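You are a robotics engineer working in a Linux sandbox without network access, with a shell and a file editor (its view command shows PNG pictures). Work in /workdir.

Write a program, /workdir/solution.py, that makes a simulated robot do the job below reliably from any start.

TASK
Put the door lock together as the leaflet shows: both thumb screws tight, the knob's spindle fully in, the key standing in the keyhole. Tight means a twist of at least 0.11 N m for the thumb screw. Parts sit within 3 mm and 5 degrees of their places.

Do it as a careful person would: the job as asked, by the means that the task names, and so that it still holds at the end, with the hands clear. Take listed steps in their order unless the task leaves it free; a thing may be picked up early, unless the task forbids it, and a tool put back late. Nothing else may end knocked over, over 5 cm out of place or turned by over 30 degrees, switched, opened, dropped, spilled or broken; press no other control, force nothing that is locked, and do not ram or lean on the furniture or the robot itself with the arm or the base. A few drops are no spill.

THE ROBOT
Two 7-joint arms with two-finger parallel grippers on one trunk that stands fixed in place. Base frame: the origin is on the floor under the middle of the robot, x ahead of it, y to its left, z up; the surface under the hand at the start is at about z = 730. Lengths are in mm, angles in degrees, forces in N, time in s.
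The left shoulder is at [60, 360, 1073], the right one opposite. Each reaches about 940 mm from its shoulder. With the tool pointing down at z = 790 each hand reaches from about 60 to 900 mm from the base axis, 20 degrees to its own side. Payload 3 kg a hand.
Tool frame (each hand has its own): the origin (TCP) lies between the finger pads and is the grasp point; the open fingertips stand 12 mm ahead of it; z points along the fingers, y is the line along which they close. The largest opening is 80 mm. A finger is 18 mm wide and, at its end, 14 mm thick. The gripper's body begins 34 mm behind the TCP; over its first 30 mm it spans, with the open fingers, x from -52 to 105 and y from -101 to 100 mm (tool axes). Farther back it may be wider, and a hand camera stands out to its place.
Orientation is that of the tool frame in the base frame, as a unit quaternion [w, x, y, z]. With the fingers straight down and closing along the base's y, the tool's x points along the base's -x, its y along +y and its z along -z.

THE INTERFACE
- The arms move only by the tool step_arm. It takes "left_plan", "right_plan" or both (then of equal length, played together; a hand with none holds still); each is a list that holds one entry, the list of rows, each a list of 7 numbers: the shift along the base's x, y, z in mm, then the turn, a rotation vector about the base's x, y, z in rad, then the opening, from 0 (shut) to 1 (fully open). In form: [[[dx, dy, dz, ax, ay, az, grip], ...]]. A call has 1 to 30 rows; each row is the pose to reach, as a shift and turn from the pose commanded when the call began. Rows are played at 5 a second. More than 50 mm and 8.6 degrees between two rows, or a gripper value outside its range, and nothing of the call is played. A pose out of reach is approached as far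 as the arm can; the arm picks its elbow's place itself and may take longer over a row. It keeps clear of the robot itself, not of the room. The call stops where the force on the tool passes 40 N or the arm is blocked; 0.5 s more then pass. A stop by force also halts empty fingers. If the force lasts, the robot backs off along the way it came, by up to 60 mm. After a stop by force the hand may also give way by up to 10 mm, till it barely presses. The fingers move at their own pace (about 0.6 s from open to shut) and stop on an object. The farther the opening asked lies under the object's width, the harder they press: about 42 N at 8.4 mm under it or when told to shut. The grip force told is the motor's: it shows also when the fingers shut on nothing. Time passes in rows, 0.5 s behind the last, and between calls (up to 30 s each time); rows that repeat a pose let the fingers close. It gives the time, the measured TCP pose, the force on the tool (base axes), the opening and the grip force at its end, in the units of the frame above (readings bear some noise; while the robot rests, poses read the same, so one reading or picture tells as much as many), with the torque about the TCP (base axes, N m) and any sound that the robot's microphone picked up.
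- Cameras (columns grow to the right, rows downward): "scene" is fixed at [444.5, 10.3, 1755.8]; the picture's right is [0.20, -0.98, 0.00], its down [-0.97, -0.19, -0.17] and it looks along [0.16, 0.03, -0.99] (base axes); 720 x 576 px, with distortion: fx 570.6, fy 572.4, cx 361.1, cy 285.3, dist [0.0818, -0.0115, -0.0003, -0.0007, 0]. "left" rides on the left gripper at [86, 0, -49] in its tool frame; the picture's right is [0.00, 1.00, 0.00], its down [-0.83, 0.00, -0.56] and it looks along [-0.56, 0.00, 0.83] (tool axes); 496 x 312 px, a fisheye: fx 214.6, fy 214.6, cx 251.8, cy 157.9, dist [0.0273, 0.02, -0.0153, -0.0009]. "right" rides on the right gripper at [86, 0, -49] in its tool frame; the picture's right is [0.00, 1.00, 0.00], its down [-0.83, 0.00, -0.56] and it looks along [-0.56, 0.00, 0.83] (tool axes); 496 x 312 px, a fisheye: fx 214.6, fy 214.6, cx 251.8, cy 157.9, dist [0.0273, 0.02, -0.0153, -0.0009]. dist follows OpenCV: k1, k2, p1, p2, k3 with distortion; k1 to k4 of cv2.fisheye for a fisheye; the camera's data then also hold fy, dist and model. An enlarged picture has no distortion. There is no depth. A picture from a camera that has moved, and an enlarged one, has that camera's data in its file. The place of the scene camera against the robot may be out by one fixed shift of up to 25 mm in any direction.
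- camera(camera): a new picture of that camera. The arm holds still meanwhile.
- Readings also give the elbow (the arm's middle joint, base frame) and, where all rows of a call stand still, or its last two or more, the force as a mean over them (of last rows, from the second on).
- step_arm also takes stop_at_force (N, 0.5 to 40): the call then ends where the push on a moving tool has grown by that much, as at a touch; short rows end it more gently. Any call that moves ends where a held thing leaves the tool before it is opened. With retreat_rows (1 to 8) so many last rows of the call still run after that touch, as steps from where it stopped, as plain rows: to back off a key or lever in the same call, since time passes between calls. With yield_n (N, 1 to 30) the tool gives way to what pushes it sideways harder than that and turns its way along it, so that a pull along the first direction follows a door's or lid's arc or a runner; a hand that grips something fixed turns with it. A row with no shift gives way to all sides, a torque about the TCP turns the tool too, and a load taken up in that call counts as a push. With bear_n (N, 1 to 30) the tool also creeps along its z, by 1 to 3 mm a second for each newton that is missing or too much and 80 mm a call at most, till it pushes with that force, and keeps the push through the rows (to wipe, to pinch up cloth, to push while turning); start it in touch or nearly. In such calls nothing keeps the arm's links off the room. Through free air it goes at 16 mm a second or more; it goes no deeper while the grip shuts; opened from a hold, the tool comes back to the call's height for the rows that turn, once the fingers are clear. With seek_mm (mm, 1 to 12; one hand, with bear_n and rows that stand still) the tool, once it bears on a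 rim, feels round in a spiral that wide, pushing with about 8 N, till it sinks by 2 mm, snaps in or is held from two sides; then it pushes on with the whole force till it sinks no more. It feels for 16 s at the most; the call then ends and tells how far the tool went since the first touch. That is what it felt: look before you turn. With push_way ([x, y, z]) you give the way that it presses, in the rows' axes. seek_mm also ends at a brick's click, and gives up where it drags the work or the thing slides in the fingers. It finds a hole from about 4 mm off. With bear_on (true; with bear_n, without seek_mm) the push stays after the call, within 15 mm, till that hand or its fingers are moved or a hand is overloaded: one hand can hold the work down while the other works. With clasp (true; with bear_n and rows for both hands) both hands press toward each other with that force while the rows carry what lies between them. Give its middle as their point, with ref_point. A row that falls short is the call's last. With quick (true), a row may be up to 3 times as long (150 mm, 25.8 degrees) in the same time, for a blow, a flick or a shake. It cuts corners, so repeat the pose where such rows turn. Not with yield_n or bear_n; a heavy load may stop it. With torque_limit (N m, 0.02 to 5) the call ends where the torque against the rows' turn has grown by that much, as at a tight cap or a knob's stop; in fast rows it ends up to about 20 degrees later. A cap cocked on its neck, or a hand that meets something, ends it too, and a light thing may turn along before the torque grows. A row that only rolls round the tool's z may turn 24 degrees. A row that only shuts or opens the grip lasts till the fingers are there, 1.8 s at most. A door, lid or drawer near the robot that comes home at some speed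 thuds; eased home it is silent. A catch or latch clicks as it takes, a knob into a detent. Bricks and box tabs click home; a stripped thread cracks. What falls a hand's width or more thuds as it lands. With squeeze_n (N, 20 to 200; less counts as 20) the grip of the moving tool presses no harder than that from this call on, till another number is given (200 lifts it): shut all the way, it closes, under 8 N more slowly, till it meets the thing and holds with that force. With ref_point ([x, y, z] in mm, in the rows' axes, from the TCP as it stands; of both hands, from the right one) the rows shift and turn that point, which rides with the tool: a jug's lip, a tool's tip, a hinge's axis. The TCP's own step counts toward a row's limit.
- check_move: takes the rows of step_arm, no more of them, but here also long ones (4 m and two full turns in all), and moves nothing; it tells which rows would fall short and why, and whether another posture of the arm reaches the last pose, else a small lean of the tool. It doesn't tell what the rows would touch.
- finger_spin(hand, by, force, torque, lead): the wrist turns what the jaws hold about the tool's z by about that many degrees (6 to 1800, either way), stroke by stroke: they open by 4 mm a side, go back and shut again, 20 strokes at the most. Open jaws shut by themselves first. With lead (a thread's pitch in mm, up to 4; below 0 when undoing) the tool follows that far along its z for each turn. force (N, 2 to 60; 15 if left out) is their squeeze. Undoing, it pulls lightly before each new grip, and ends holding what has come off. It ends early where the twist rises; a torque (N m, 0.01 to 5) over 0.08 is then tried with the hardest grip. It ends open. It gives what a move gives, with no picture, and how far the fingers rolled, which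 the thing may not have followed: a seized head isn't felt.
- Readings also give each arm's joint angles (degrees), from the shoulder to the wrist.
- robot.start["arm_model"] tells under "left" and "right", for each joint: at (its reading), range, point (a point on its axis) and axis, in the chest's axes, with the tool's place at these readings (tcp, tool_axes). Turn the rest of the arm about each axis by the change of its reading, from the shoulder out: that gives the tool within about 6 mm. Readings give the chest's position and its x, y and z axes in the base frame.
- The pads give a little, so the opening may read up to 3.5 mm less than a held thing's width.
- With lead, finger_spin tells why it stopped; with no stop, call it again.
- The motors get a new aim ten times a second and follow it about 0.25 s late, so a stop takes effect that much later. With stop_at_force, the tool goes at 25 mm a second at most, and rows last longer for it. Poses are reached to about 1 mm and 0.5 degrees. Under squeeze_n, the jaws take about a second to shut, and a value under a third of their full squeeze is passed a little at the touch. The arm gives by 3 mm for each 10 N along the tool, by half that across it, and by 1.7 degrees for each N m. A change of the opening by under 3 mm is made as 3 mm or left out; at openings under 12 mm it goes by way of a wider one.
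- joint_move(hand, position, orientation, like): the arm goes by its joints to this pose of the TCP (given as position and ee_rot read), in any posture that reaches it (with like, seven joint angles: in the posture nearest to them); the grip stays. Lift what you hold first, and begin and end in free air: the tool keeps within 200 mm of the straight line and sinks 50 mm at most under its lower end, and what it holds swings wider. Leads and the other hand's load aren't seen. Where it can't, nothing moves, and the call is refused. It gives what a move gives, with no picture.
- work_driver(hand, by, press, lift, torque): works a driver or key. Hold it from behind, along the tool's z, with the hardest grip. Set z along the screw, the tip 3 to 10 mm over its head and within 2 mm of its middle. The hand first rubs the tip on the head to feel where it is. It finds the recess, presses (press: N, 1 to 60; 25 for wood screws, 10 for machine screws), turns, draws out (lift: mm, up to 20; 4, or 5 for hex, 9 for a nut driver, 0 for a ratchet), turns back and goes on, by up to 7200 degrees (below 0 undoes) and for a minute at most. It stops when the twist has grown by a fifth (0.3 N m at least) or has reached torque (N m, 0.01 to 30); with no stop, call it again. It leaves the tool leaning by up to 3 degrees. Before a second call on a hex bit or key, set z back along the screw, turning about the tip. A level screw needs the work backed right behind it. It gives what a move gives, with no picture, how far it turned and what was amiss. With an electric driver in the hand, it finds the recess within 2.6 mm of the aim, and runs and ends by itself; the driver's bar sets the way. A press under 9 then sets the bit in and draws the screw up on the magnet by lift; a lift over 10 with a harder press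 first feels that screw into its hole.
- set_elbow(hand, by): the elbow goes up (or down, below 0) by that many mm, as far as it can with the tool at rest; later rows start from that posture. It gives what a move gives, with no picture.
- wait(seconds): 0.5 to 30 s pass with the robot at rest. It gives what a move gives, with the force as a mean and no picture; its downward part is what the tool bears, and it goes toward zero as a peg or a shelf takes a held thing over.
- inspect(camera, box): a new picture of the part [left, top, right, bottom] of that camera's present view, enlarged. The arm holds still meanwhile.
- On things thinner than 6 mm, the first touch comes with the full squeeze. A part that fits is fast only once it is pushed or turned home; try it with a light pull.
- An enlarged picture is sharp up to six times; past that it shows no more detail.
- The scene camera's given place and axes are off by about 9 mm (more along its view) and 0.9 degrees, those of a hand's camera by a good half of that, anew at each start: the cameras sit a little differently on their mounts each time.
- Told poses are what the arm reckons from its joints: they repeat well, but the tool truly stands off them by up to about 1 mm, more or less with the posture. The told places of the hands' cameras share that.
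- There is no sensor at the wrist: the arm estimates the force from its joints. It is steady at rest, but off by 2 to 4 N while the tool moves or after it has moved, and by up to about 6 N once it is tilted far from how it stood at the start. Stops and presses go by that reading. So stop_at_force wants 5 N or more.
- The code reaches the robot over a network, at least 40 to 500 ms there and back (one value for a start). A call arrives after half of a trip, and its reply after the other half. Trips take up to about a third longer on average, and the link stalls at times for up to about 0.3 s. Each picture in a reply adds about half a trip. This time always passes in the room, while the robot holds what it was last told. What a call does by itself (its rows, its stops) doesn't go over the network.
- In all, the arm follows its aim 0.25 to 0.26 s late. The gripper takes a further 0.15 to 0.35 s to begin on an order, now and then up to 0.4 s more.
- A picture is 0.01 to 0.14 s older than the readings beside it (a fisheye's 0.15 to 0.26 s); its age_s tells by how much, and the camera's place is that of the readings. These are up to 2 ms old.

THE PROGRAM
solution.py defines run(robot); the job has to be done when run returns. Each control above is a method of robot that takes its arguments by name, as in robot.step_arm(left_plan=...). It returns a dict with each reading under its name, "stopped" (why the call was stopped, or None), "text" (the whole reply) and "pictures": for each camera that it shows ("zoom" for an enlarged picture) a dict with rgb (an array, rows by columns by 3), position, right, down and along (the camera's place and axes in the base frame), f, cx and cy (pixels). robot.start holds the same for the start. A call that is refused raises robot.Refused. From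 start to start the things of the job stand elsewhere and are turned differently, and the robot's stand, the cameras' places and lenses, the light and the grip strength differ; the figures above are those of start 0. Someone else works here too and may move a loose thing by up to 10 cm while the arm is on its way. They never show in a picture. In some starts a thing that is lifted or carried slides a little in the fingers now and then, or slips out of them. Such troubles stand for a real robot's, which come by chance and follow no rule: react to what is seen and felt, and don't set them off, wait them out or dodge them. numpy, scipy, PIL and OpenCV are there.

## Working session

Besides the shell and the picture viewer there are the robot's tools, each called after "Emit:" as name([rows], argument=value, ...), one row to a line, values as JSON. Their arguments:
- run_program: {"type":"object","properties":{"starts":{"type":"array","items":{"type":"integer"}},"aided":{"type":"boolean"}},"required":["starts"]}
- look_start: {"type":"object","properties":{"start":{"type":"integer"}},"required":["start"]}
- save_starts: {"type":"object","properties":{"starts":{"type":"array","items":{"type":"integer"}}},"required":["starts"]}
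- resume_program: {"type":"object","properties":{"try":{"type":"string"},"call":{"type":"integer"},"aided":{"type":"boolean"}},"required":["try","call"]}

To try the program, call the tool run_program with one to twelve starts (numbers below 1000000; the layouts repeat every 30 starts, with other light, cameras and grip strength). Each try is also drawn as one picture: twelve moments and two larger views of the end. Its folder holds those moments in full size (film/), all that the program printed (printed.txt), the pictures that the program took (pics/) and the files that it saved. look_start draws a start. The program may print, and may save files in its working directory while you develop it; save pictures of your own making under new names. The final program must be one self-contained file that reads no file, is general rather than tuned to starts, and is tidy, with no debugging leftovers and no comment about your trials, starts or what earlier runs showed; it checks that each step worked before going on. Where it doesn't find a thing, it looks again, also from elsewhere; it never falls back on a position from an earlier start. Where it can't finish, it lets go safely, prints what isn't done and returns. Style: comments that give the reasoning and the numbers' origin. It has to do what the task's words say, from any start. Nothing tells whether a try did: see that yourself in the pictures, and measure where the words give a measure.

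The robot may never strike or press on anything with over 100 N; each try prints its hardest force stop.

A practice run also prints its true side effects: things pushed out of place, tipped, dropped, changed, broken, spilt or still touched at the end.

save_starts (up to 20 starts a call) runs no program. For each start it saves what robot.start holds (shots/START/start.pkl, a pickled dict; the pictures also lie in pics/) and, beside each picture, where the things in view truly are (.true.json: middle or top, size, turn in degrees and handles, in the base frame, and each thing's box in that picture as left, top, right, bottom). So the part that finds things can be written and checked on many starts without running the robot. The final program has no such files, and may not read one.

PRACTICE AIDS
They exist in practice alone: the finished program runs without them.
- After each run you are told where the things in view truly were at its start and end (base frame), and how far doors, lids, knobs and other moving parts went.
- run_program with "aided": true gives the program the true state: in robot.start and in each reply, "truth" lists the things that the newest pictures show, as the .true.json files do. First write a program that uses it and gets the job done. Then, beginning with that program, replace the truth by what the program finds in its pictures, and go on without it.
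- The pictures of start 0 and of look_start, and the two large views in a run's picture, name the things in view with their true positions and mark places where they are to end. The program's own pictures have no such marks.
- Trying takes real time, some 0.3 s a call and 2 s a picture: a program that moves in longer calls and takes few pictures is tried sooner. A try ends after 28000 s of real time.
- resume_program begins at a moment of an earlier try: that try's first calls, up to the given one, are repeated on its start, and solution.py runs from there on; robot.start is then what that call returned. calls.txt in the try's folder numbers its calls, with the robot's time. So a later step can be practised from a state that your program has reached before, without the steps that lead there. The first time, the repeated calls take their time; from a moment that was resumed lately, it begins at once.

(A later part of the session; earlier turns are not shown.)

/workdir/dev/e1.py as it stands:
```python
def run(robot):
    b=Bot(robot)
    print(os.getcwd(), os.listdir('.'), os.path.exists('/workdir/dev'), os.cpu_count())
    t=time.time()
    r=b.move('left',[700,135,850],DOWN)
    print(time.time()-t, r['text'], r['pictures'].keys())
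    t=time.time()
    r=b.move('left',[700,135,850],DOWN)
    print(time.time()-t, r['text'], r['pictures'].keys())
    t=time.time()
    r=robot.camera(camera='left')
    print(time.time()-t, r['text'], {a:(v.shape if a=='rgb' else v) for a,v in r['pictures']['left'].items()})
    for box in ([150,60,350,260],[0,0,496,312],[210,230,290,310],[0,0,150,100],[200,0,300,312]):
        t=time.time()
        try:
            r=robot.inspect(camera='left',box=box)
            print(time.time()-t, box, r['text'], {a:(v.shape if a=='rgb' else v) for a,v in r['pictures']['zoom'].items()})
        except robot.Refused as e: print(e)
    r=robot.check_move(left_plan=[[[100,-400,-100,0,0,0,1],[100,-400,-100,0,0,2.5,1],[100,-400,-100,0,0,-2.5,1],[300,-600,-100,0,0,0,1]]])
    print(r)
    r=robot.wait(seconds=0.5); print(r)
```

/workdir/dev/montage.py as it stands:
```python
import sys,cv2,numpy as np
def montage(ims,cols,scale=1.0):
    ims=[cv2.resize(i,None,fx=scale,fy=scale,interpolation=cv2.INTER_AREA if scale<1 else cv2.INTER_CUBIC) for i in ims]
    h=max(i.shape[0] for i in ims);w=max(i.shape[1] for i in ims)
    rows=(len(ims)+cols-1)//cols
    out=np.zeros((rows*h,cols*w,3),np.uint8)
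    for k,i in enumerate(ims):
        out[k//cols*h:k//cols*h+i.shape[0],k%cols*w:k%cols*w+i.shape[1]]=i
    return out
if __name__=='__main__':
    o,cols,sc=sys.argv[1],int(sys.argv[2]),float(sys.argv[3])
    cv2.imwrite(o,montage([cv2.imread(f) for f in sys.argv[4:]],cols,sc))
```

```bash
cd /workdir
cat > dev/p1_geom.py <<'E'
import math

import cv2
import numpy as np
from scipy.spatial.transform import Rotation

# ----------------------------------------------------------------------------
# Rigid poses: 4 x 4 matrices, lengths in mm, angles in degrees.
# ----------------------------------------------------------------------------


def pose(x=0.0, y=0.0, z=0.0, yaw=0.0, pitch=0.0, roll=0.0):
    T = np.eye(4)
    T[:3, :3] = Rotation.from_euler("ZYX", [yaw, pitch, roll], degrees=True).as_matrix()
    T[:3, 3] = x, y, z
    return T


def nudge(v):
    """The pose of a shift v[:3] and a rotation vector v[3:]."""
    T = np.eye(4)
    T[:3, :3] = cv2.Rodrigues(np.radians(np.asarray(v[3:], float)))[0]
    T[:3, 3] = v[:3]
    return T


def twist(T):
    """The inverse of nudge."""
    return np.r_[T[:3, 3], Rotation.from_matrix(T[:3, :3]).as_rotvec(degrees=True)]


def inv(T):
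    out = np.eye(4)
    out[:3, :3] = T[:3, :3].T
    out[:3, 3] = -T[:3, :3].T @ T[:3, 3]
    return out


def apply(T, points):
    return np.asarray(points, float) @ T[:3, :3].T + T[:3, 3]


def norm(v):
    return float(np.linalg.norm(v))


def wrap(angle, period=360.0):
    return (angle + period / 2) % period - period / 2


def yaw_of(T):
    return math.degrees(math.atan2(T[1, 0] - T[0, 1], T[0, 0] + T[1, 1]))


def tilt_of(T):
    return math.degrees(math.acos(min(1.0, max(-1.0, T[2, 2]))))


# ----------------------------------------------------------------------------
# Solids with flat faces. A solid is a list of faces, a face a list of loops.
# ----------------------------------------------------------------------------


def circle(r, x=0.0, y=0.0, n=20):
    a = np.arange(n) * 2 * np.pi / n
    return np.c_[x + r * np.cos(a), y + r * np.sin(a)]


def rect(x0, x1, y0, y1):
    return np.array([[x0, y0], [x1, y0], [x1, y1], [x0, y1]], float)


def loft(levels, holes=()):
    """The solid through (outline, z) levels from below; holes are given the same way."""
    faces, bottom, top = [], [], []
    for k, stack in enumerate([levels, *holes]):
        rings = [np.c_[np.asarray(line, float), np.full(len(line), z)] for line, z in stack]
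        counterclockwise = cv2.contourArea(np.float32(rings[0][:, :2]), True) > 0
        if counterclockwise != (k == 0):
            rings = [ring[::-1] for ring in rings]
        for a, b in zip(rings, rings[1:]):
            faces += [[np.array([a[i - 1], a[i], b[i], b[i - 1]])] for i in range(len(a))]
        bottom.append(rings[0][::-1])
        top.append(rings[-1])
    return faces + [bottom, top]


def prism(outline, z0, z1, *holes):
    return loft([(outline, z0), (outline, z1)], [[(h, z0), (h, z1)] for h in holes])


def box(x0, x1, y0, y1, z0, z1):
    return prism(rect(x0, x1, y0, y1), z0, z1)


def lathe(profile, x=0.0, y=0.0, bore=0.0, n=20):
    """The solid of revolution of (radius, z) points, with a bore of that radius."""
    hole = [[(circle(bore, x, y, n), profile[i][1]) for i in (0, -1)]] if bore else []
    return loft([(circle(r, x, y, n), z) for r, z in profile], hole)


def placed(T, solid):
    return [[apply(T, loop) for loop in face] for face in solid]


class Shape:
    """Solids joined into one thing, with the tables that edge fitting needs."""

    def __init__(self, *solids):
        sides, owner, normals, edges, pairs = [], [], [], [], []
        for solid in solids:
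            unpaired = {}
            for face in solid:
                number = len(normals)
                area = np.cross(face[0], np.roll(face[0], -1, 0)).sum(0)
                normals.append(area / (norm(area) + 1e-12))
                for loop in face:
                    for a, b in zip(loop, np.roll(loop, -1, 0)):
                        sides.append((a, b))
                        owner.append(number)
                        other = unpaired.pop((b.tobytes(), a.tobytes()), None)
                        if other is None:
                            unpaired[a.tobytes(), b.tobytes()] = number
                        else:
                            edges.append((a, b))
                            pairs.append((other, number))
        self.sides, self.owner = np.array(sides), np.array(owner)
        self.normals, self.edges, self.pairs = np.array(normals), np.array(edges), np.array(pairs)
        first = np.unique(self.owner, return_index=True)[1]
        self.offsets = (self.sides[first, 0] * self.normals).sum(1)
        # Facets of round faces meet at 30 degrees or less and draw no line.
        self.sharp = (self.normals[self.pairs[:, 0]] * self.normals[self.pairs[:, 1]]).sum(1) < 0.82
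        self.points = np.unique(self.sides[:, 0].round(2), axis=0)
        self.middle = (self.points.min(0) + self.points.max(0)) / 2

    def facing(self, eye):
        return self.normals @ eye > self.offsets

    def hides(self, eye, points):
        """Which of the points lie behind this shape, seen from eye (all in its own frame)."""
        hidden = np.zeros(len(points), bool)
        keep = self.facing(eye)[self.owner]
        if not len(points) or not keep.any():
            return hidden
        faces, first = np.unique(self.owner[keep], return_index=True)
        rays = points - eye
        # Crossing counts in a picture plane that is square to the line of sight.
        along = (self.middle - eye) / norm(self.middle - eye)
        right = np.cross(along, [0.36, 0.48, 0.8])
        axes = np.array([right, np.cross(along, right), along]).T
        ends, seen = (self.sides[keep] - eye) @ axes, rays @ axes
        ends = np.float32(ends[..., :2] / np.maximum(ends[..., 2:], 1.0))
        near = np.flatnonzero(seen[:, 2] > 1.0)
        uv = np.float32(seen[near, :2] / seen[near, 2:])
        inside = ((uv > ends.min((0, 1))) & (uv < ends.max((0, 1)))).all(1)
        near, uv = near[inside], uv[inside]
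        if not len(near):
            return hidden
        (u0, v0), (u1, v1), u, v = ends[:, 0].T, ends[:, 1].T, uv[:, :1], uv[:, 1:]
        crosses = ((v0 > v) != (v1 > v)) & (((u1 - u0) * (v - v0) > (u - u0) * (v1 - v0)) == (v1 > v0))
        covered = np.logical_xor.reduceat(crosses, first, axis=1)
        behind = points[near] @ self.normals[faces].T < self.offsets[faces] - 0.15
        hidden[near] = (covered & behind).any(1)
        return hidden

    def outline(self, eye, step):
        """Edge numbers and places along them, every step mm on the lines that eye would see."""
        front = self.facing(eye)[self.pairs]
        drawn = np.flatnonzero((front[:, 0] != front[:, 1]) | (self.sharp & front.any(1)))
        run = self.edges[drawn, 1] - self.edges[drawn, 0]
        sight = self.edges[drawn].mean(1) - eye
        length = np.linalg.norm(np.cross(run, sight), axis=1) / np.linalg.norm(sight, axis=1)
        total = np.cumsum(length)
        marks = np.arange(step / 2, total[-1], step)
        k = np.searchsorted(total, marks)
        return drawn[k], np.clip(1 - (total[k] - marks) / length[k], 0.02, 0.98)

    def at(self, edge, t):
        """Points and directions for what outline gave."""
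        run = self.edges[edge, 1] - self.edges[edge, 0]
        return self.edges[edge, 0] + run * t[:, None], run / np.linalg.norm(run, axis=1, keepdims=True)
E
cat > dev/p2_view.py <<'E'


class View:
    """An enlarged (pinhole) picture with the told pose of its camera."""

    def __init__(self, picture, hand=None):
        self.rgb, self.f, self.hand = picture["rgb"], picture["f"], hand
        self.centre = np.array([picture["cx"], picture["cy"]], float)
        self.told = np.eye(4)
        axes = np.array([picture["right"], picture["down"], picture["along"]], float).T
        self.told[:3, :3] = Rotation.from_matrix(axes).as_matrix()
        self.told[:3, 3] = picture["position"]
        # Logarithms make an edge on black iron count like one on bright brass.
        self.tone = cv2.GaussianBlur(np.log(np.float32(self.rgb) + 25), (0, 0), 0.7)

    def pixels(self, points):
        """Where points of the camera's frame show."""
        return self.f * points[..., :2] / np.maximum(points[..., 2:], 1.0) + self.centre

    def shows(self, uv, margin=4):
        return ((uv > margin) & (uv < np.array(self.rgb.shape[1::-1]) - 1 - margin)).all(-1)

    def lines(self, T, points, directions):
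        """Pixels and picture normals of edge points of a thing at T in the camera's frame."""
        uv = self.pixels(apply(T, points))
        run = self.pixels(apply(T, points + 0.1 * directions)) - uv
        run /= np.linalg.norm(run, axis=1, keepdims=True) + 1e-9
        return uv, np.c_[-run[:, 1], run[:, 0]]

    def slopes(self, uv, normal, reach):
        """Edge strength along each normal, for offsets of -reach .. reach pixels."""
        offsets = np.arange(-reach - 1, reach + 2, dtype=np.float32)
        run = np.c_[normal[:, 1], -normal[:, 0]]
        profile = 0
        for side in (-1.5, 0, 1.5):
            grid = np.float32((uv + side * run)[:, None] + offsets[None, :, None] * normal[:, None])
            profile = profile + cv2.remap(self.tone, grid, None, cv2.INTER_LINEAR,
                                          borderMode=cv2.BORDER_REPLICATE) / 3
        return np.linalg.norm(profile[:, 2:] - profile[:, :-2], axis=2) / 2


def visible(view, shape, T, others=(), spacing=4.0):
    """Edge samples of shape at T (camera frame) that neither it nor the (shape, pose) others hide."""
    eye = inv(T)[:3, 3]
    depth = max(apply(T, shape.middle)[2], 40.0)
    edge, t = shape.outline(eye, spacing * depth / view.f)
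    points = shape.at(edge, t)[0]
    seen = apply(T, points)
    keep = np.flatnonzero(view.shows(view.pixels(seen)) & (seen[:, 2] > 10))
    for other, where in [(shape, T), *others]:
        back = inv(where)
        keep = keep[~other.hides(back[:3, 3], apply(back, seen[keep]))]
    return edge[keep], t[keep]


def find_edges(view, uv, normal, reach):
    """The picture's edge nearest to each sample: its offset in pixels and a weight."""
    slope = view.slopes(uv, normal, reach + 1)
    left, mid, right = slope[:, :-2], slope[:, 1:-1], slope[:, 2:]
    offsets = np.arange(-reach, reach + 1) + 0.5 * (left - right) / np.minimum(left - 2 * mid + right, -1e-6)
    # Grain and wood figure stay under about 0.03 per pixel; real edges saturate the weight.
    strength = np.where((mid >= left) & (mid > right), mid ** 2 / (mid ** 2 + 0.05 ** 2), 0)
    best = np.argmax(strength * np.sqrt(mid) / (1 + (offsets / (0.5 * reach)) ** 2), axis=1)
    rows = np.arange(len(uv))
    return np.clip(offsets[rows, best], -reach, reach), strength[rows, best]
E
cat > dev/dv.py <<'E'
import sys,pickle
sys.path.insert(0,'/workdir/dev')
for f in ('p1_geom','p2_view'): exec(open(f'/workdir/dev/{f}.py').read())
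from montage import montage
np.set_printoptions(precision=2,suppress=True,linewidth=200)
def load(fn):
    S=pickle.load(open(fn,'rb')); V=[]
    for s in S:
        v=View(s,s['hand']); v.tag=s['tag']; v.s=s; V.append(v)
    return V
def draw(v,items,scale=2,others=(),label=None,crop=False):
    im=cv2.resize(v.rgb[:,:,::-1],None,fx=scale,fy=scale,interpolation=cv2.INTER_CUBIC); U=[]
    for k,(shape,T) in enumerate(items):
        e,t=visible(v,shape,T,[x for j,x in enumerate(items) if j!=k]+list(others),spacing=3)
        uv=v.pixels(apply(T,shape.at(e,t)[0])); U.append(uv)
        for p in uv: cv2.circle(im,tuple(np.int32(((p+0.5)*scale-0.5)*16)),10,[(255,0,0),(0,0,255),(0,200,0),(255,0,255)][k%4],-1,cv2.LINE_AA,4)
    if crop and len(U[0]):
        lo=np.maximum(U[0].min(0)-15,0)*scale; hi=(U[0].max(0)+15)*scale; im=im[int(lo[1]):int(hi[1]),int(lo[0]):int(hi[0])].copy()
    if label is not None: cv2.putText(im,str(label),(5,25),0,0.8,(255,0,0),2)
    return im
def ortho(v,T,z,ext,res,grid=10,gain=1):
    """T: object in camera frame; picture has +y up"""
    x=np.arange(ext[0],ext[1],1/res); y=np.arange(ext[3],ext[2],-1/res)
    X,Y=np.meshgrid(x,y); P=np.stack([X,Y,np.full_like(X,z)],-1)
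    uv=np.float32(v.pixels(apply(T,P)))
    im=cv2.remap(v.rgb[:,:,::-1],uv,None,cv2.INTER_CUBIC)
    if gain!=1: im=np.uint8(255*(im/255.)**(1/gain))
    if grid:
        for g in np.arange(np.ceil(ext[0]/grid)*grid,ext[1],grid):
            u=int(round((g-ext[0])*res)); im[::4,u]=(255,0,0); cv2.putText(im,f'{g:g}',(u+2,12),0,0.4,(0,0,255),1)
        for g in np.arange(np.ceil(ext[2]/grid)*grid+grid*(ext[2]%grid==0),ext[3],grid):
            u=int(round((ext[3]-g)*res)); im[u,::4]=(255,0,0); cv2.putText(im,f'{g:g}',(2,u-2),0,0.4,(0,0,255),1)
    return im
E
cat > /tmp/t1.py <<'E'
exec(open('/workdir/dev/dv.py').read())
V=load('dev/orbit0.pkl')
# hand-eye from the wood texture on the table plane
from scipy.optimize import least_squares
sift=cv2.SIFT_create(contrastThreshold=0.01)
out={}
for hand in ('left','right'):
    F=[];last=None
    for i,v in enumerate(V):
        if v.hand!=hand or v.f>700: continue
        T=inv(v.told); 
        c=v.told[:3,3]; ext=[c[0]-220,c[0]+220,c[1]-220,c[1]+220]
        im=ortho(v,T,730,ext,2,0); g=cv2.cvtColor(im,cv2.COLOR_BGR2GRAY)
        mask=cv2.erode(np.uint8(g>60),np.ones((15,15)))
        k,d=sift.detectAndCompute(g,mask)
        if len(k)<10: continue
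        p=np.array([q.pt for q in k]); P=np.c_[ext[0]+p[:,0]/2,ext[3]-p[:,1]/2,np.full(len(p),730.)]
        r=apply(T,P); r/=r[:,2:]
        F.append((i,P,r,d))
    M=[]
    bf=cv2.BFMatcher()
    for a in range(len(F)):
        for b in range(a):
            if norm(V[F[a][0]].told[:3,3]-V[F[b][0]].told[:3,3])<5 or norm(F[a][1].mean(0)-F[b][1].mean(0))>200: continue
            m=[(x.queryIdx,x.trainIdx) for x,y in bf.knnMatch(F[a][3],F[b][3],2) if x.distance<0.75*y.distance]
            m=np.array([(i,j) for i,j in m if norm(F[a][1][i]-F[b][1][j])<20])
            if len(m)>8: M.append((F[a][0],F[b][0],F[a][2][m[:,0]],F[b][2][m[:,1]]))
    print(hand,len(F),len(M),sum(len(m[2]) for m in M))
    def hit(i,r,x):
        T=V[i].told@nudge(x[:6]); d=r@T[:3,:3].T
        return T[:2,3]+d[:,:2]*((730-T[2,3])/d[:,2:])
    f=lambda x:np.concatenate([(hit(a,ra,x)-hit(b,rb,x)).ravel() for a,b,ra,rb in M])
    x=np.zeros(6)
    for sc in (3,1,0.3): x=least_squares(f,x,loss='cauchy',f_scale=sc).x
    print(x,np.median(np.abs(f(x)))); out[hand]=x
pickle.dump(out,open('dev/he0.pkl','wb'))
E
time python3 /tmp/t1.py
```

```text
left 83 574 11403
[ 3.77 -4.55 -2.85 -0.22  0.15 -0.24] 0.31169480745018063
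right 36 176 4982
[ 1.6  -2.15  1.36  0.26 -0.21  0.08] 0.39962326313468566
real	0m23.331s
user	0m31.755s
sys	0m1.728s
```

```bash
cd /workdir; cat >> dev/dv.py <<'E'
TRUE0=dict(case=(726,135,-68),dead=(623,333,-72),latch=(714,416,72),foll=(616,204,152),spring=(756,-12,150),lever=(825,347,-4),cover=(792,-136,177),knob=(570,-193,-126),key=(649,-187,-90),screw=(648,-97,-90))
E
cat > /tmp/t2.py <<'E'
exec(open('/workdir/dev/dv.py').read())
V=load('dev/orbit0.pkl'); X=pickle.load(open('dev/he0.pkl','rb'))
def T(i,n,z=730): x,y,a=TRUE0[n]; return inv(V[i].told@nudge(X[V[i].hand]))@pose(x,y,z,a)
for i in list(range(0,55,5)): print(i,inv(T(i,'case'))[:3,3],V[i].f)
ims=[ortho(V[25],T(25,'case'),z,[-85,85,-62,62],5.5,gain=1.8) for z in (3,)]+[ortho(V[0],T(0,'case'),z,[-85,85,-62,62],5.5,gain=1.8) for z in (3,24)]+[cv2.resize(np.uint8(255*(V[5].rgb[60:420,:,::-1]/255.)**0.55),None,fx=1.88,fy=1.88,interpolation=cv2.INTER_CUBIC)]
cv2.imwrite('out/a.png',montage(ims,2))
E
python3 /tmp/t2.py
```

```text
0 [ -8.47 -12.5  153.7 ] 229.7
5 [ -50.69 -114.3   153.8 ] 415.9
10 [ 68.91 -91.3  154.52] 408.7
15 [106.1    1.92 153.36] 398.4
20 [ 16.51  -2.27 153.38] 229.7
25 [-27.34 -57.83 153.72] 309.7
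30 [-114.74  -12.15  154.21] 410.1
35 [-60.42  86.27 153.56] 396.9
40 [ 23.22  93.35 153.4 ] 379.4
45 [  7.51  15.66 153.56] 230.8
50 [-12.21   9.21 154.62] 230.8
```

View /workdir/out/a.png

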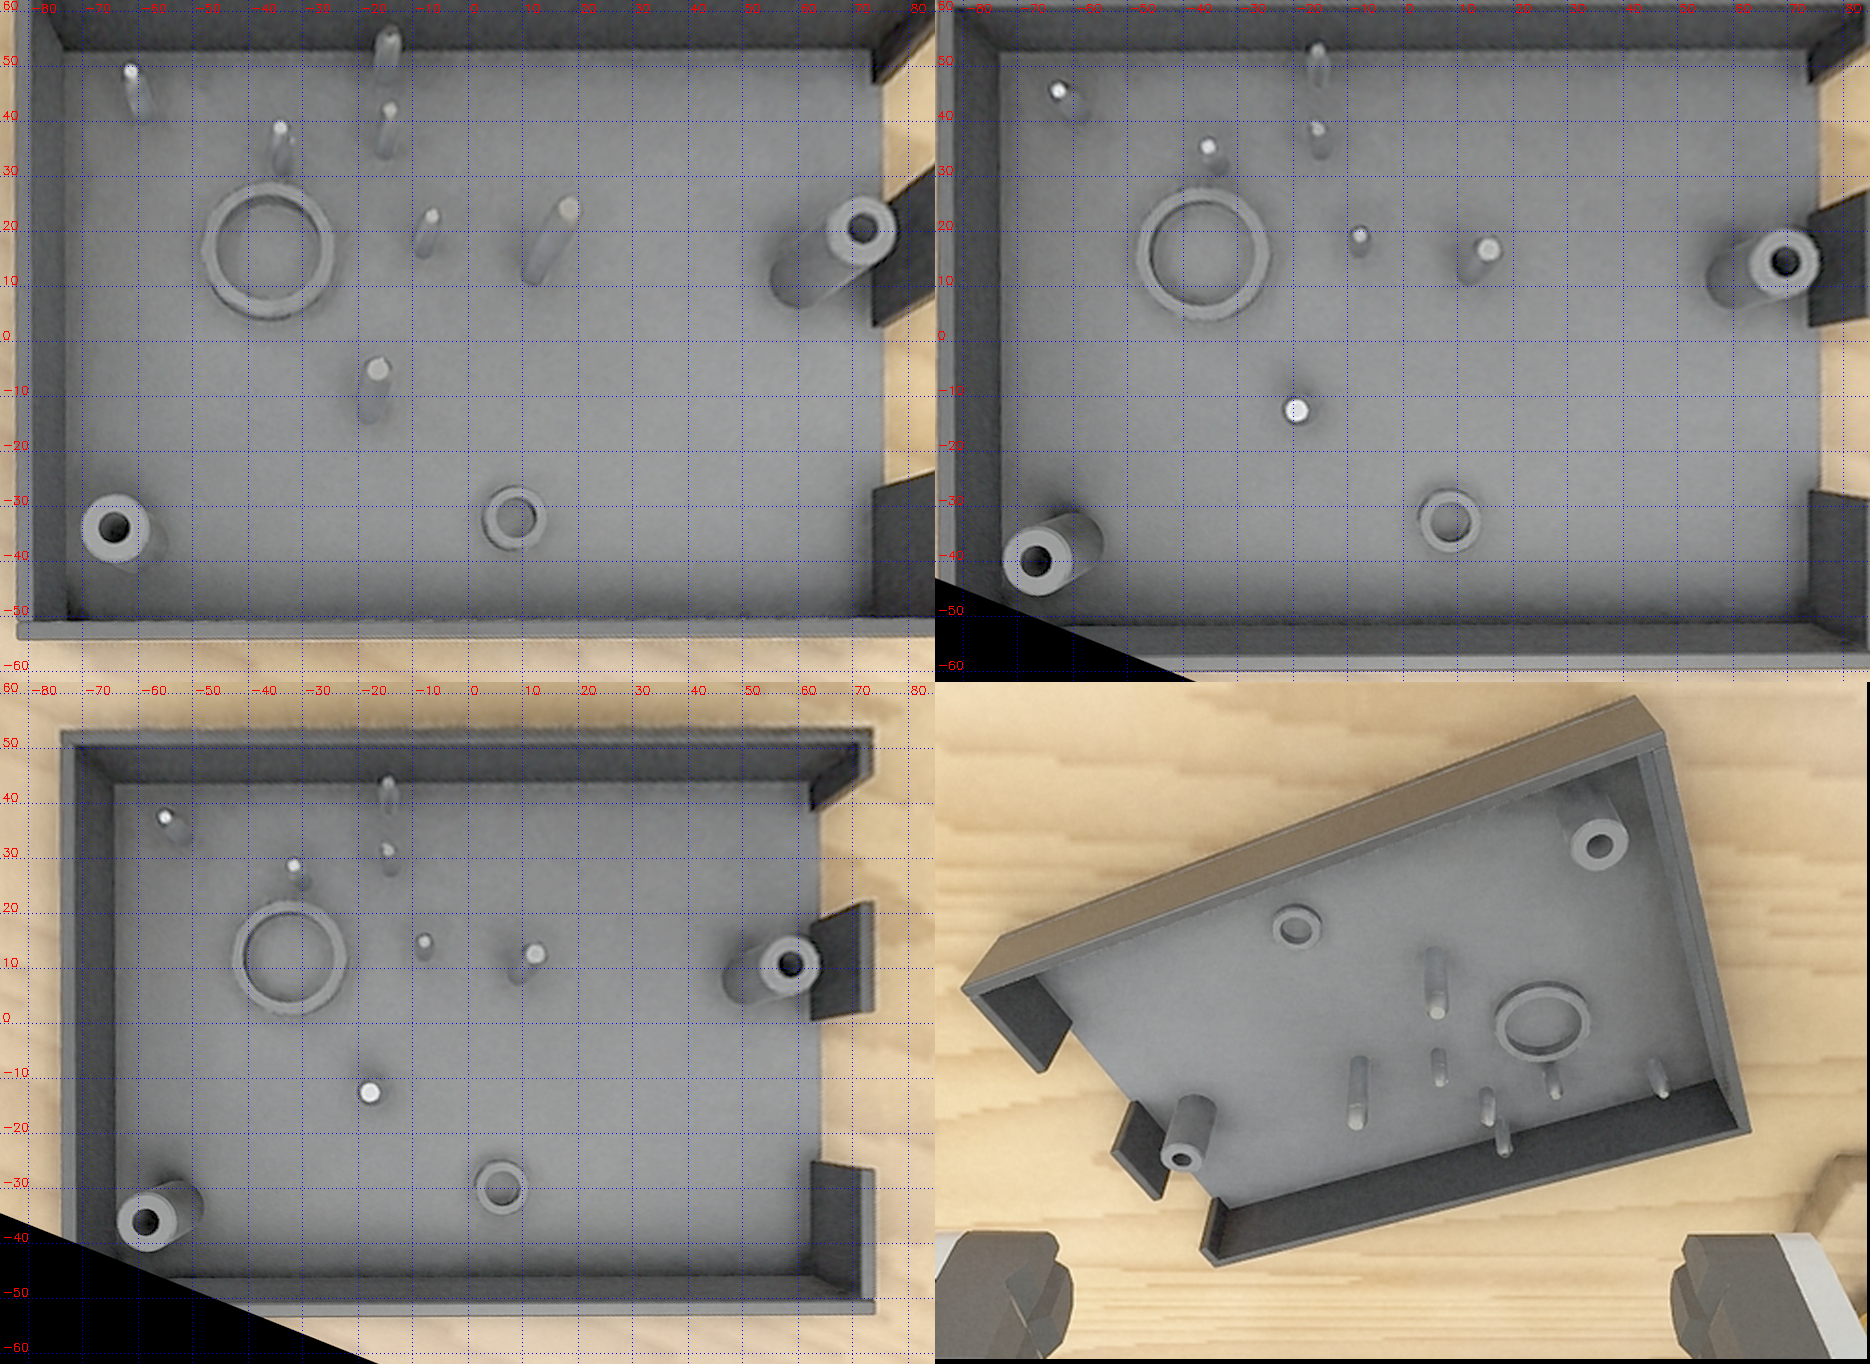

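```bash
cd /workdir; cat > /tmp/t2.py <<'E'
exec(open('/workdir/dev/dv.py').read())
V=load('dev/orbit0.pkl'); X=pickle.load(open('dev/he0.pkl','rb'))
def T(i,n,z=730): x,y,a=TRUE0[n]; return inv(V[i].told@nudge(X[V[i].hand]))@pose(x,y,z,a)
for n,r in (('dead',range(55,88,3)),('latch',range(88,121,3)),('foll',range(121,132)),('lever',range(132,152,2)),('spring',range(152,160)),('cover',range(160,190,3))):
    print(n,[(i,inv(T(i,n))[:3,3].round().astype(int).tolist()) for i in r])
a=ortho(V[70],T(70,'dead'),3,[-65,65,-22,22],7,5); a2=ortho(V[70],T(70,'dead'),15,[-65,65,-22,22],7,5)
b=ortho(V[88],T(88,'latch'),8,[-76,76,-20,20],6,5); b2=ortho(V[88],T(88,'latch'),15,[-76,76,-20,20],6,5)
top=montage([a,a2,b,b2],2)
c=ortho(V[121],T(121,'foll'),17,[-18,18,-18,18],12,5); d=ortho(V[138],T(138,'lever'),23,[-37,37,-16,16],12,5); e=ortho(V[155],T(155,'spring'),2,[-35,35,-17,17],7,5)
row=np.zeros((440,top.shape[1],3),np.uint8); x=0
for i in (c,d,e): row[:i.shape[0],x:x+i.shape[1]]=i; x+=i.shape[1]
f=montage([ortho(V[160],T(160,'cover'),21,[-82,82,-58,58],5.5,10),V[98].rgb[:,:,::-1]],2)
f=np.pad(f,((0,0),(0,top.shape[1]-f.shape[1]),(0,0))); f[:496,1330:1826]=V[108].rgb[:,:,::-1]
cv2.imwrite('out/a.png',np.vstack([top,row,f]))
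E
python3 /tmp/t2.py
```

```text
dead [(55, [-13, 9, 109]), (58, [6, 15, 109]), (61, [17, 95, 108]), (64, [-67, 82, 109]), (67, [-113, -20, 109]), (70, [-24, -60, 109]), (73, [16, -1, 109]), (76, [105, 10, 108]), (79, [74, -87, 109]), (82, [-41, -117, 109]), (85, [-9, -13, 109])]
latch [(88, [-1, 14, 109]), (91, [-35, 119, 109]), (94, [-112, 27, 109]), (97, [-80, -71, 108]), (100, [-13, -7, 109]), (103, [-17, 63, 109]), (106, [81, 82, 109]), (109, [102, -26, 108]), (112, [41, -87, 109]), (115, [4, -16, 109]), (118, [16, 0, 108])]
foll [(121, [3, -15, 104]), (122, [-16, -7, 104]), (123, [-77, -56, 104]), (124, [-9, -105, 104]), (125, [95, -65, 103]), (126, [59, 27, 104]), (127, [-11, 11, 105]), (128, [-83, 66, 103]), (129, [7, 115, 103]), (130, [112, 54, 104]), (131, [15, 4, 103])]
lever [(132, [-124, -5, 104]), (134, [-53, -102, 103]), (136, [48, -94, 104]), (138, [5, -16, 104]), (140, [-64, -1, 104]), (142, [-60, 97, 104]), (144, [50, 93, 103]), (146, [94, 19, 104]), (148, [17, 0, 104]), (150, [5, 15, 104])]
spring [(152, [106, 59, 116]), (153, [95, -57, 117]), (154, [-1, -11, 115]), (155, [53, 30, 116]), (156, [2, 111, 117]), (157, [-87, 52, 116]), (158, [-87, -30, 117]), (159, [-11, -2, 115])]
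cover [(160, [0, 12, 151]), (163, [-11, 4, 151]), (166, [-90, 13, 150]), (169, [-54, 85, 152]), (172, [51, 98, 151]), (175, [61, 2, 151]), (178, [-6, -10, 151]), (181, [-39, -93, 151]), (184, [59, -94, 151]), (187, [121, 5, 151])]Traceback (most recent call last):
  File "/tmp/t2.py", line 13, in <module>
    f=np.pad(f,((0,0),(0,top.shape[1]-f.shape[1]),(0,0))); f[:496,1330:1826]=V[108].rgb[:,:,::-1]
                                                           ~^^^^^^^^^^^^^^^^
ValueError: could not broadcast input array from shape (496,496,3) into shape (496,494,3)
```

View /workdir/out/a.png

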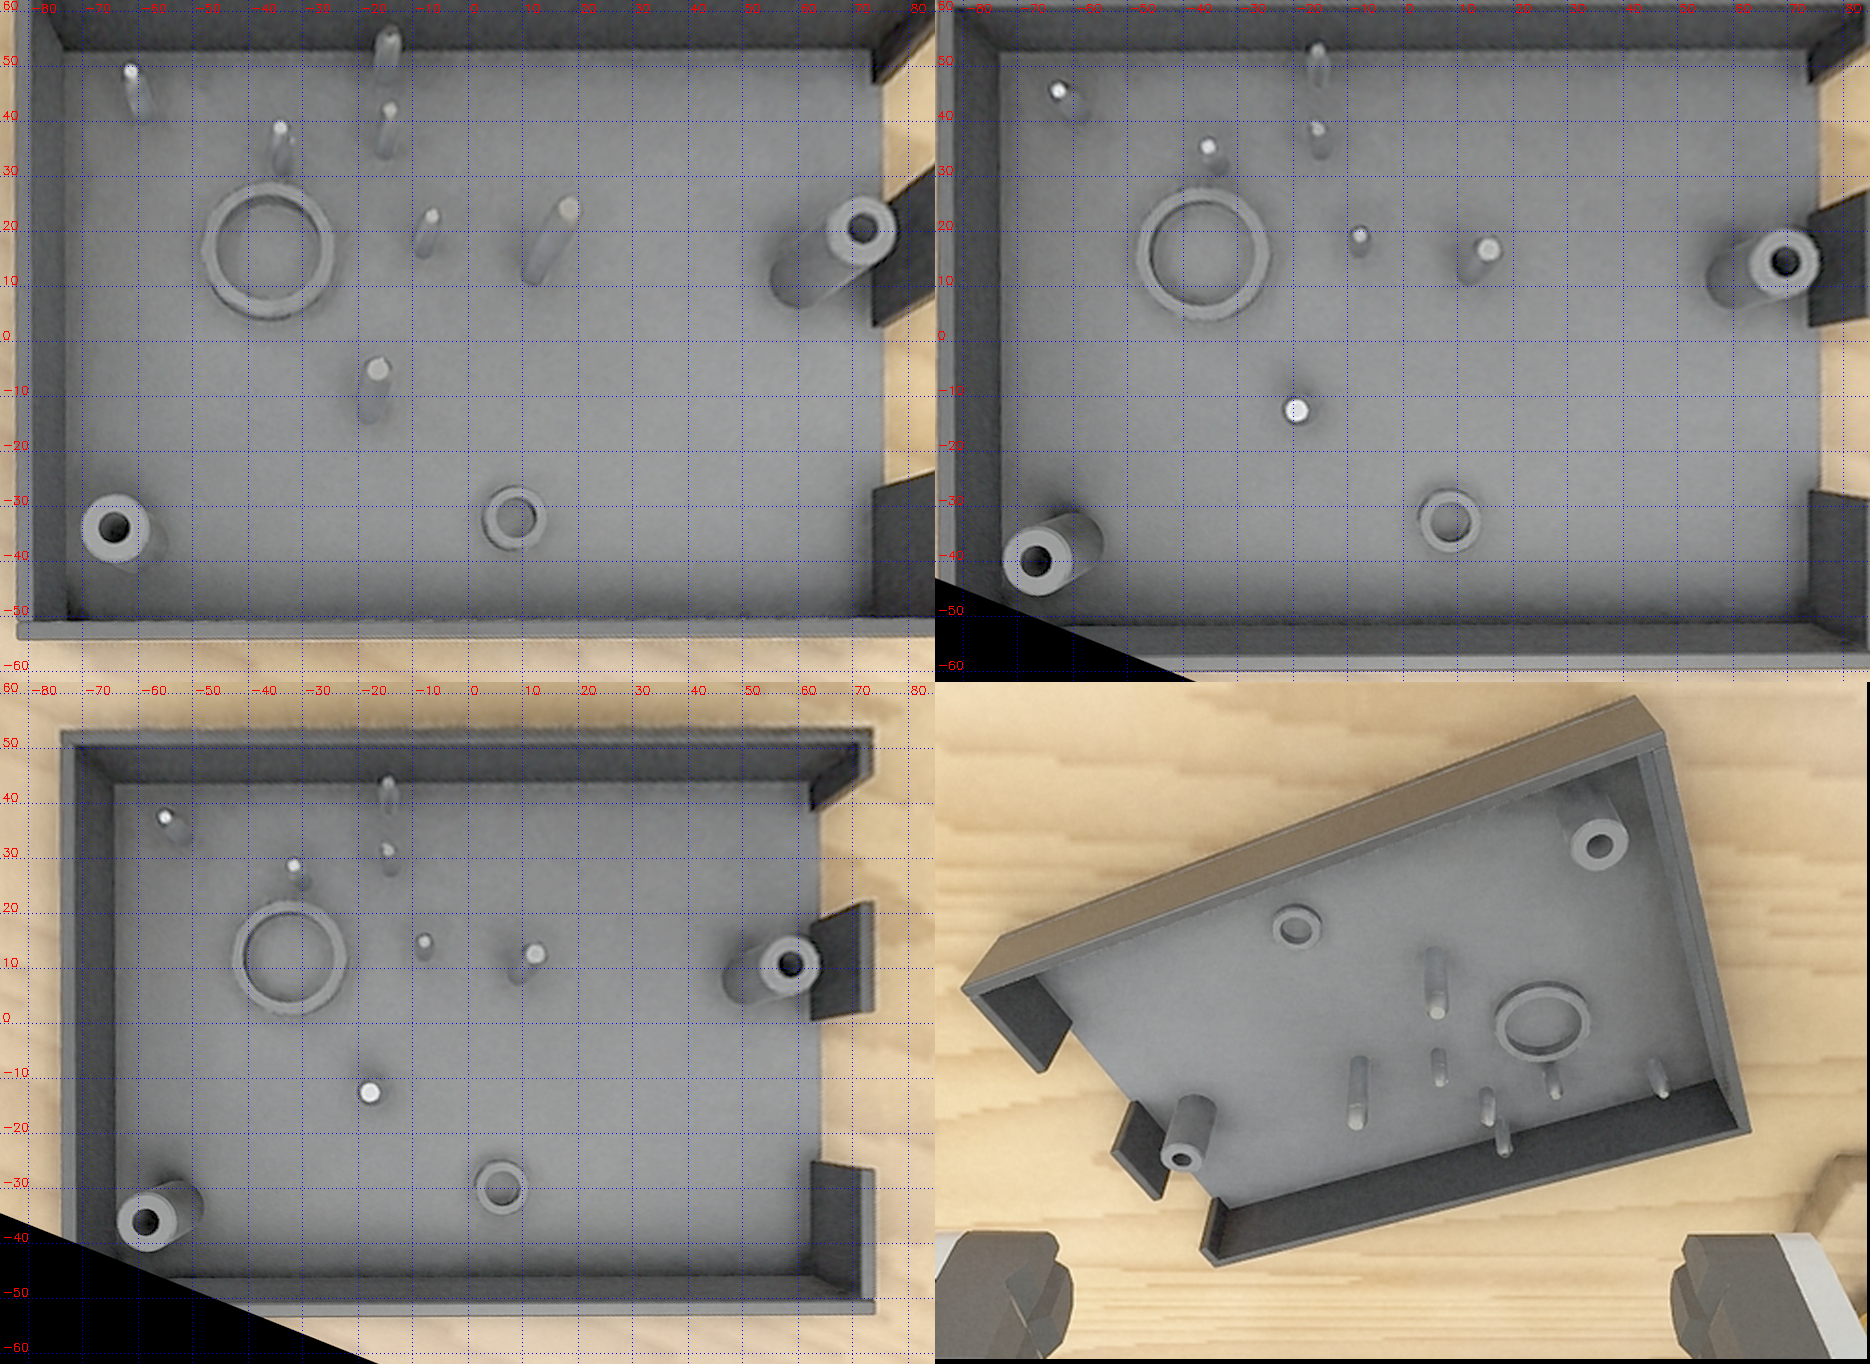

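```bash
cd /workdir; sed -i 's/f\[:496,1330:1826\]=V\[108\]/f[:496,1328:1824]=V[108]/; s/V\[98\]/V[105]/; s/V\[70\],T(70/V[73],T(73/g; s/V\[155\],T(155/V[154],T(154/; /print(n,/s/print.*/pass/' /tmp/t2.py; rm out/a.png; python3 /tmp/t2.py
```

```text
(no output)
```

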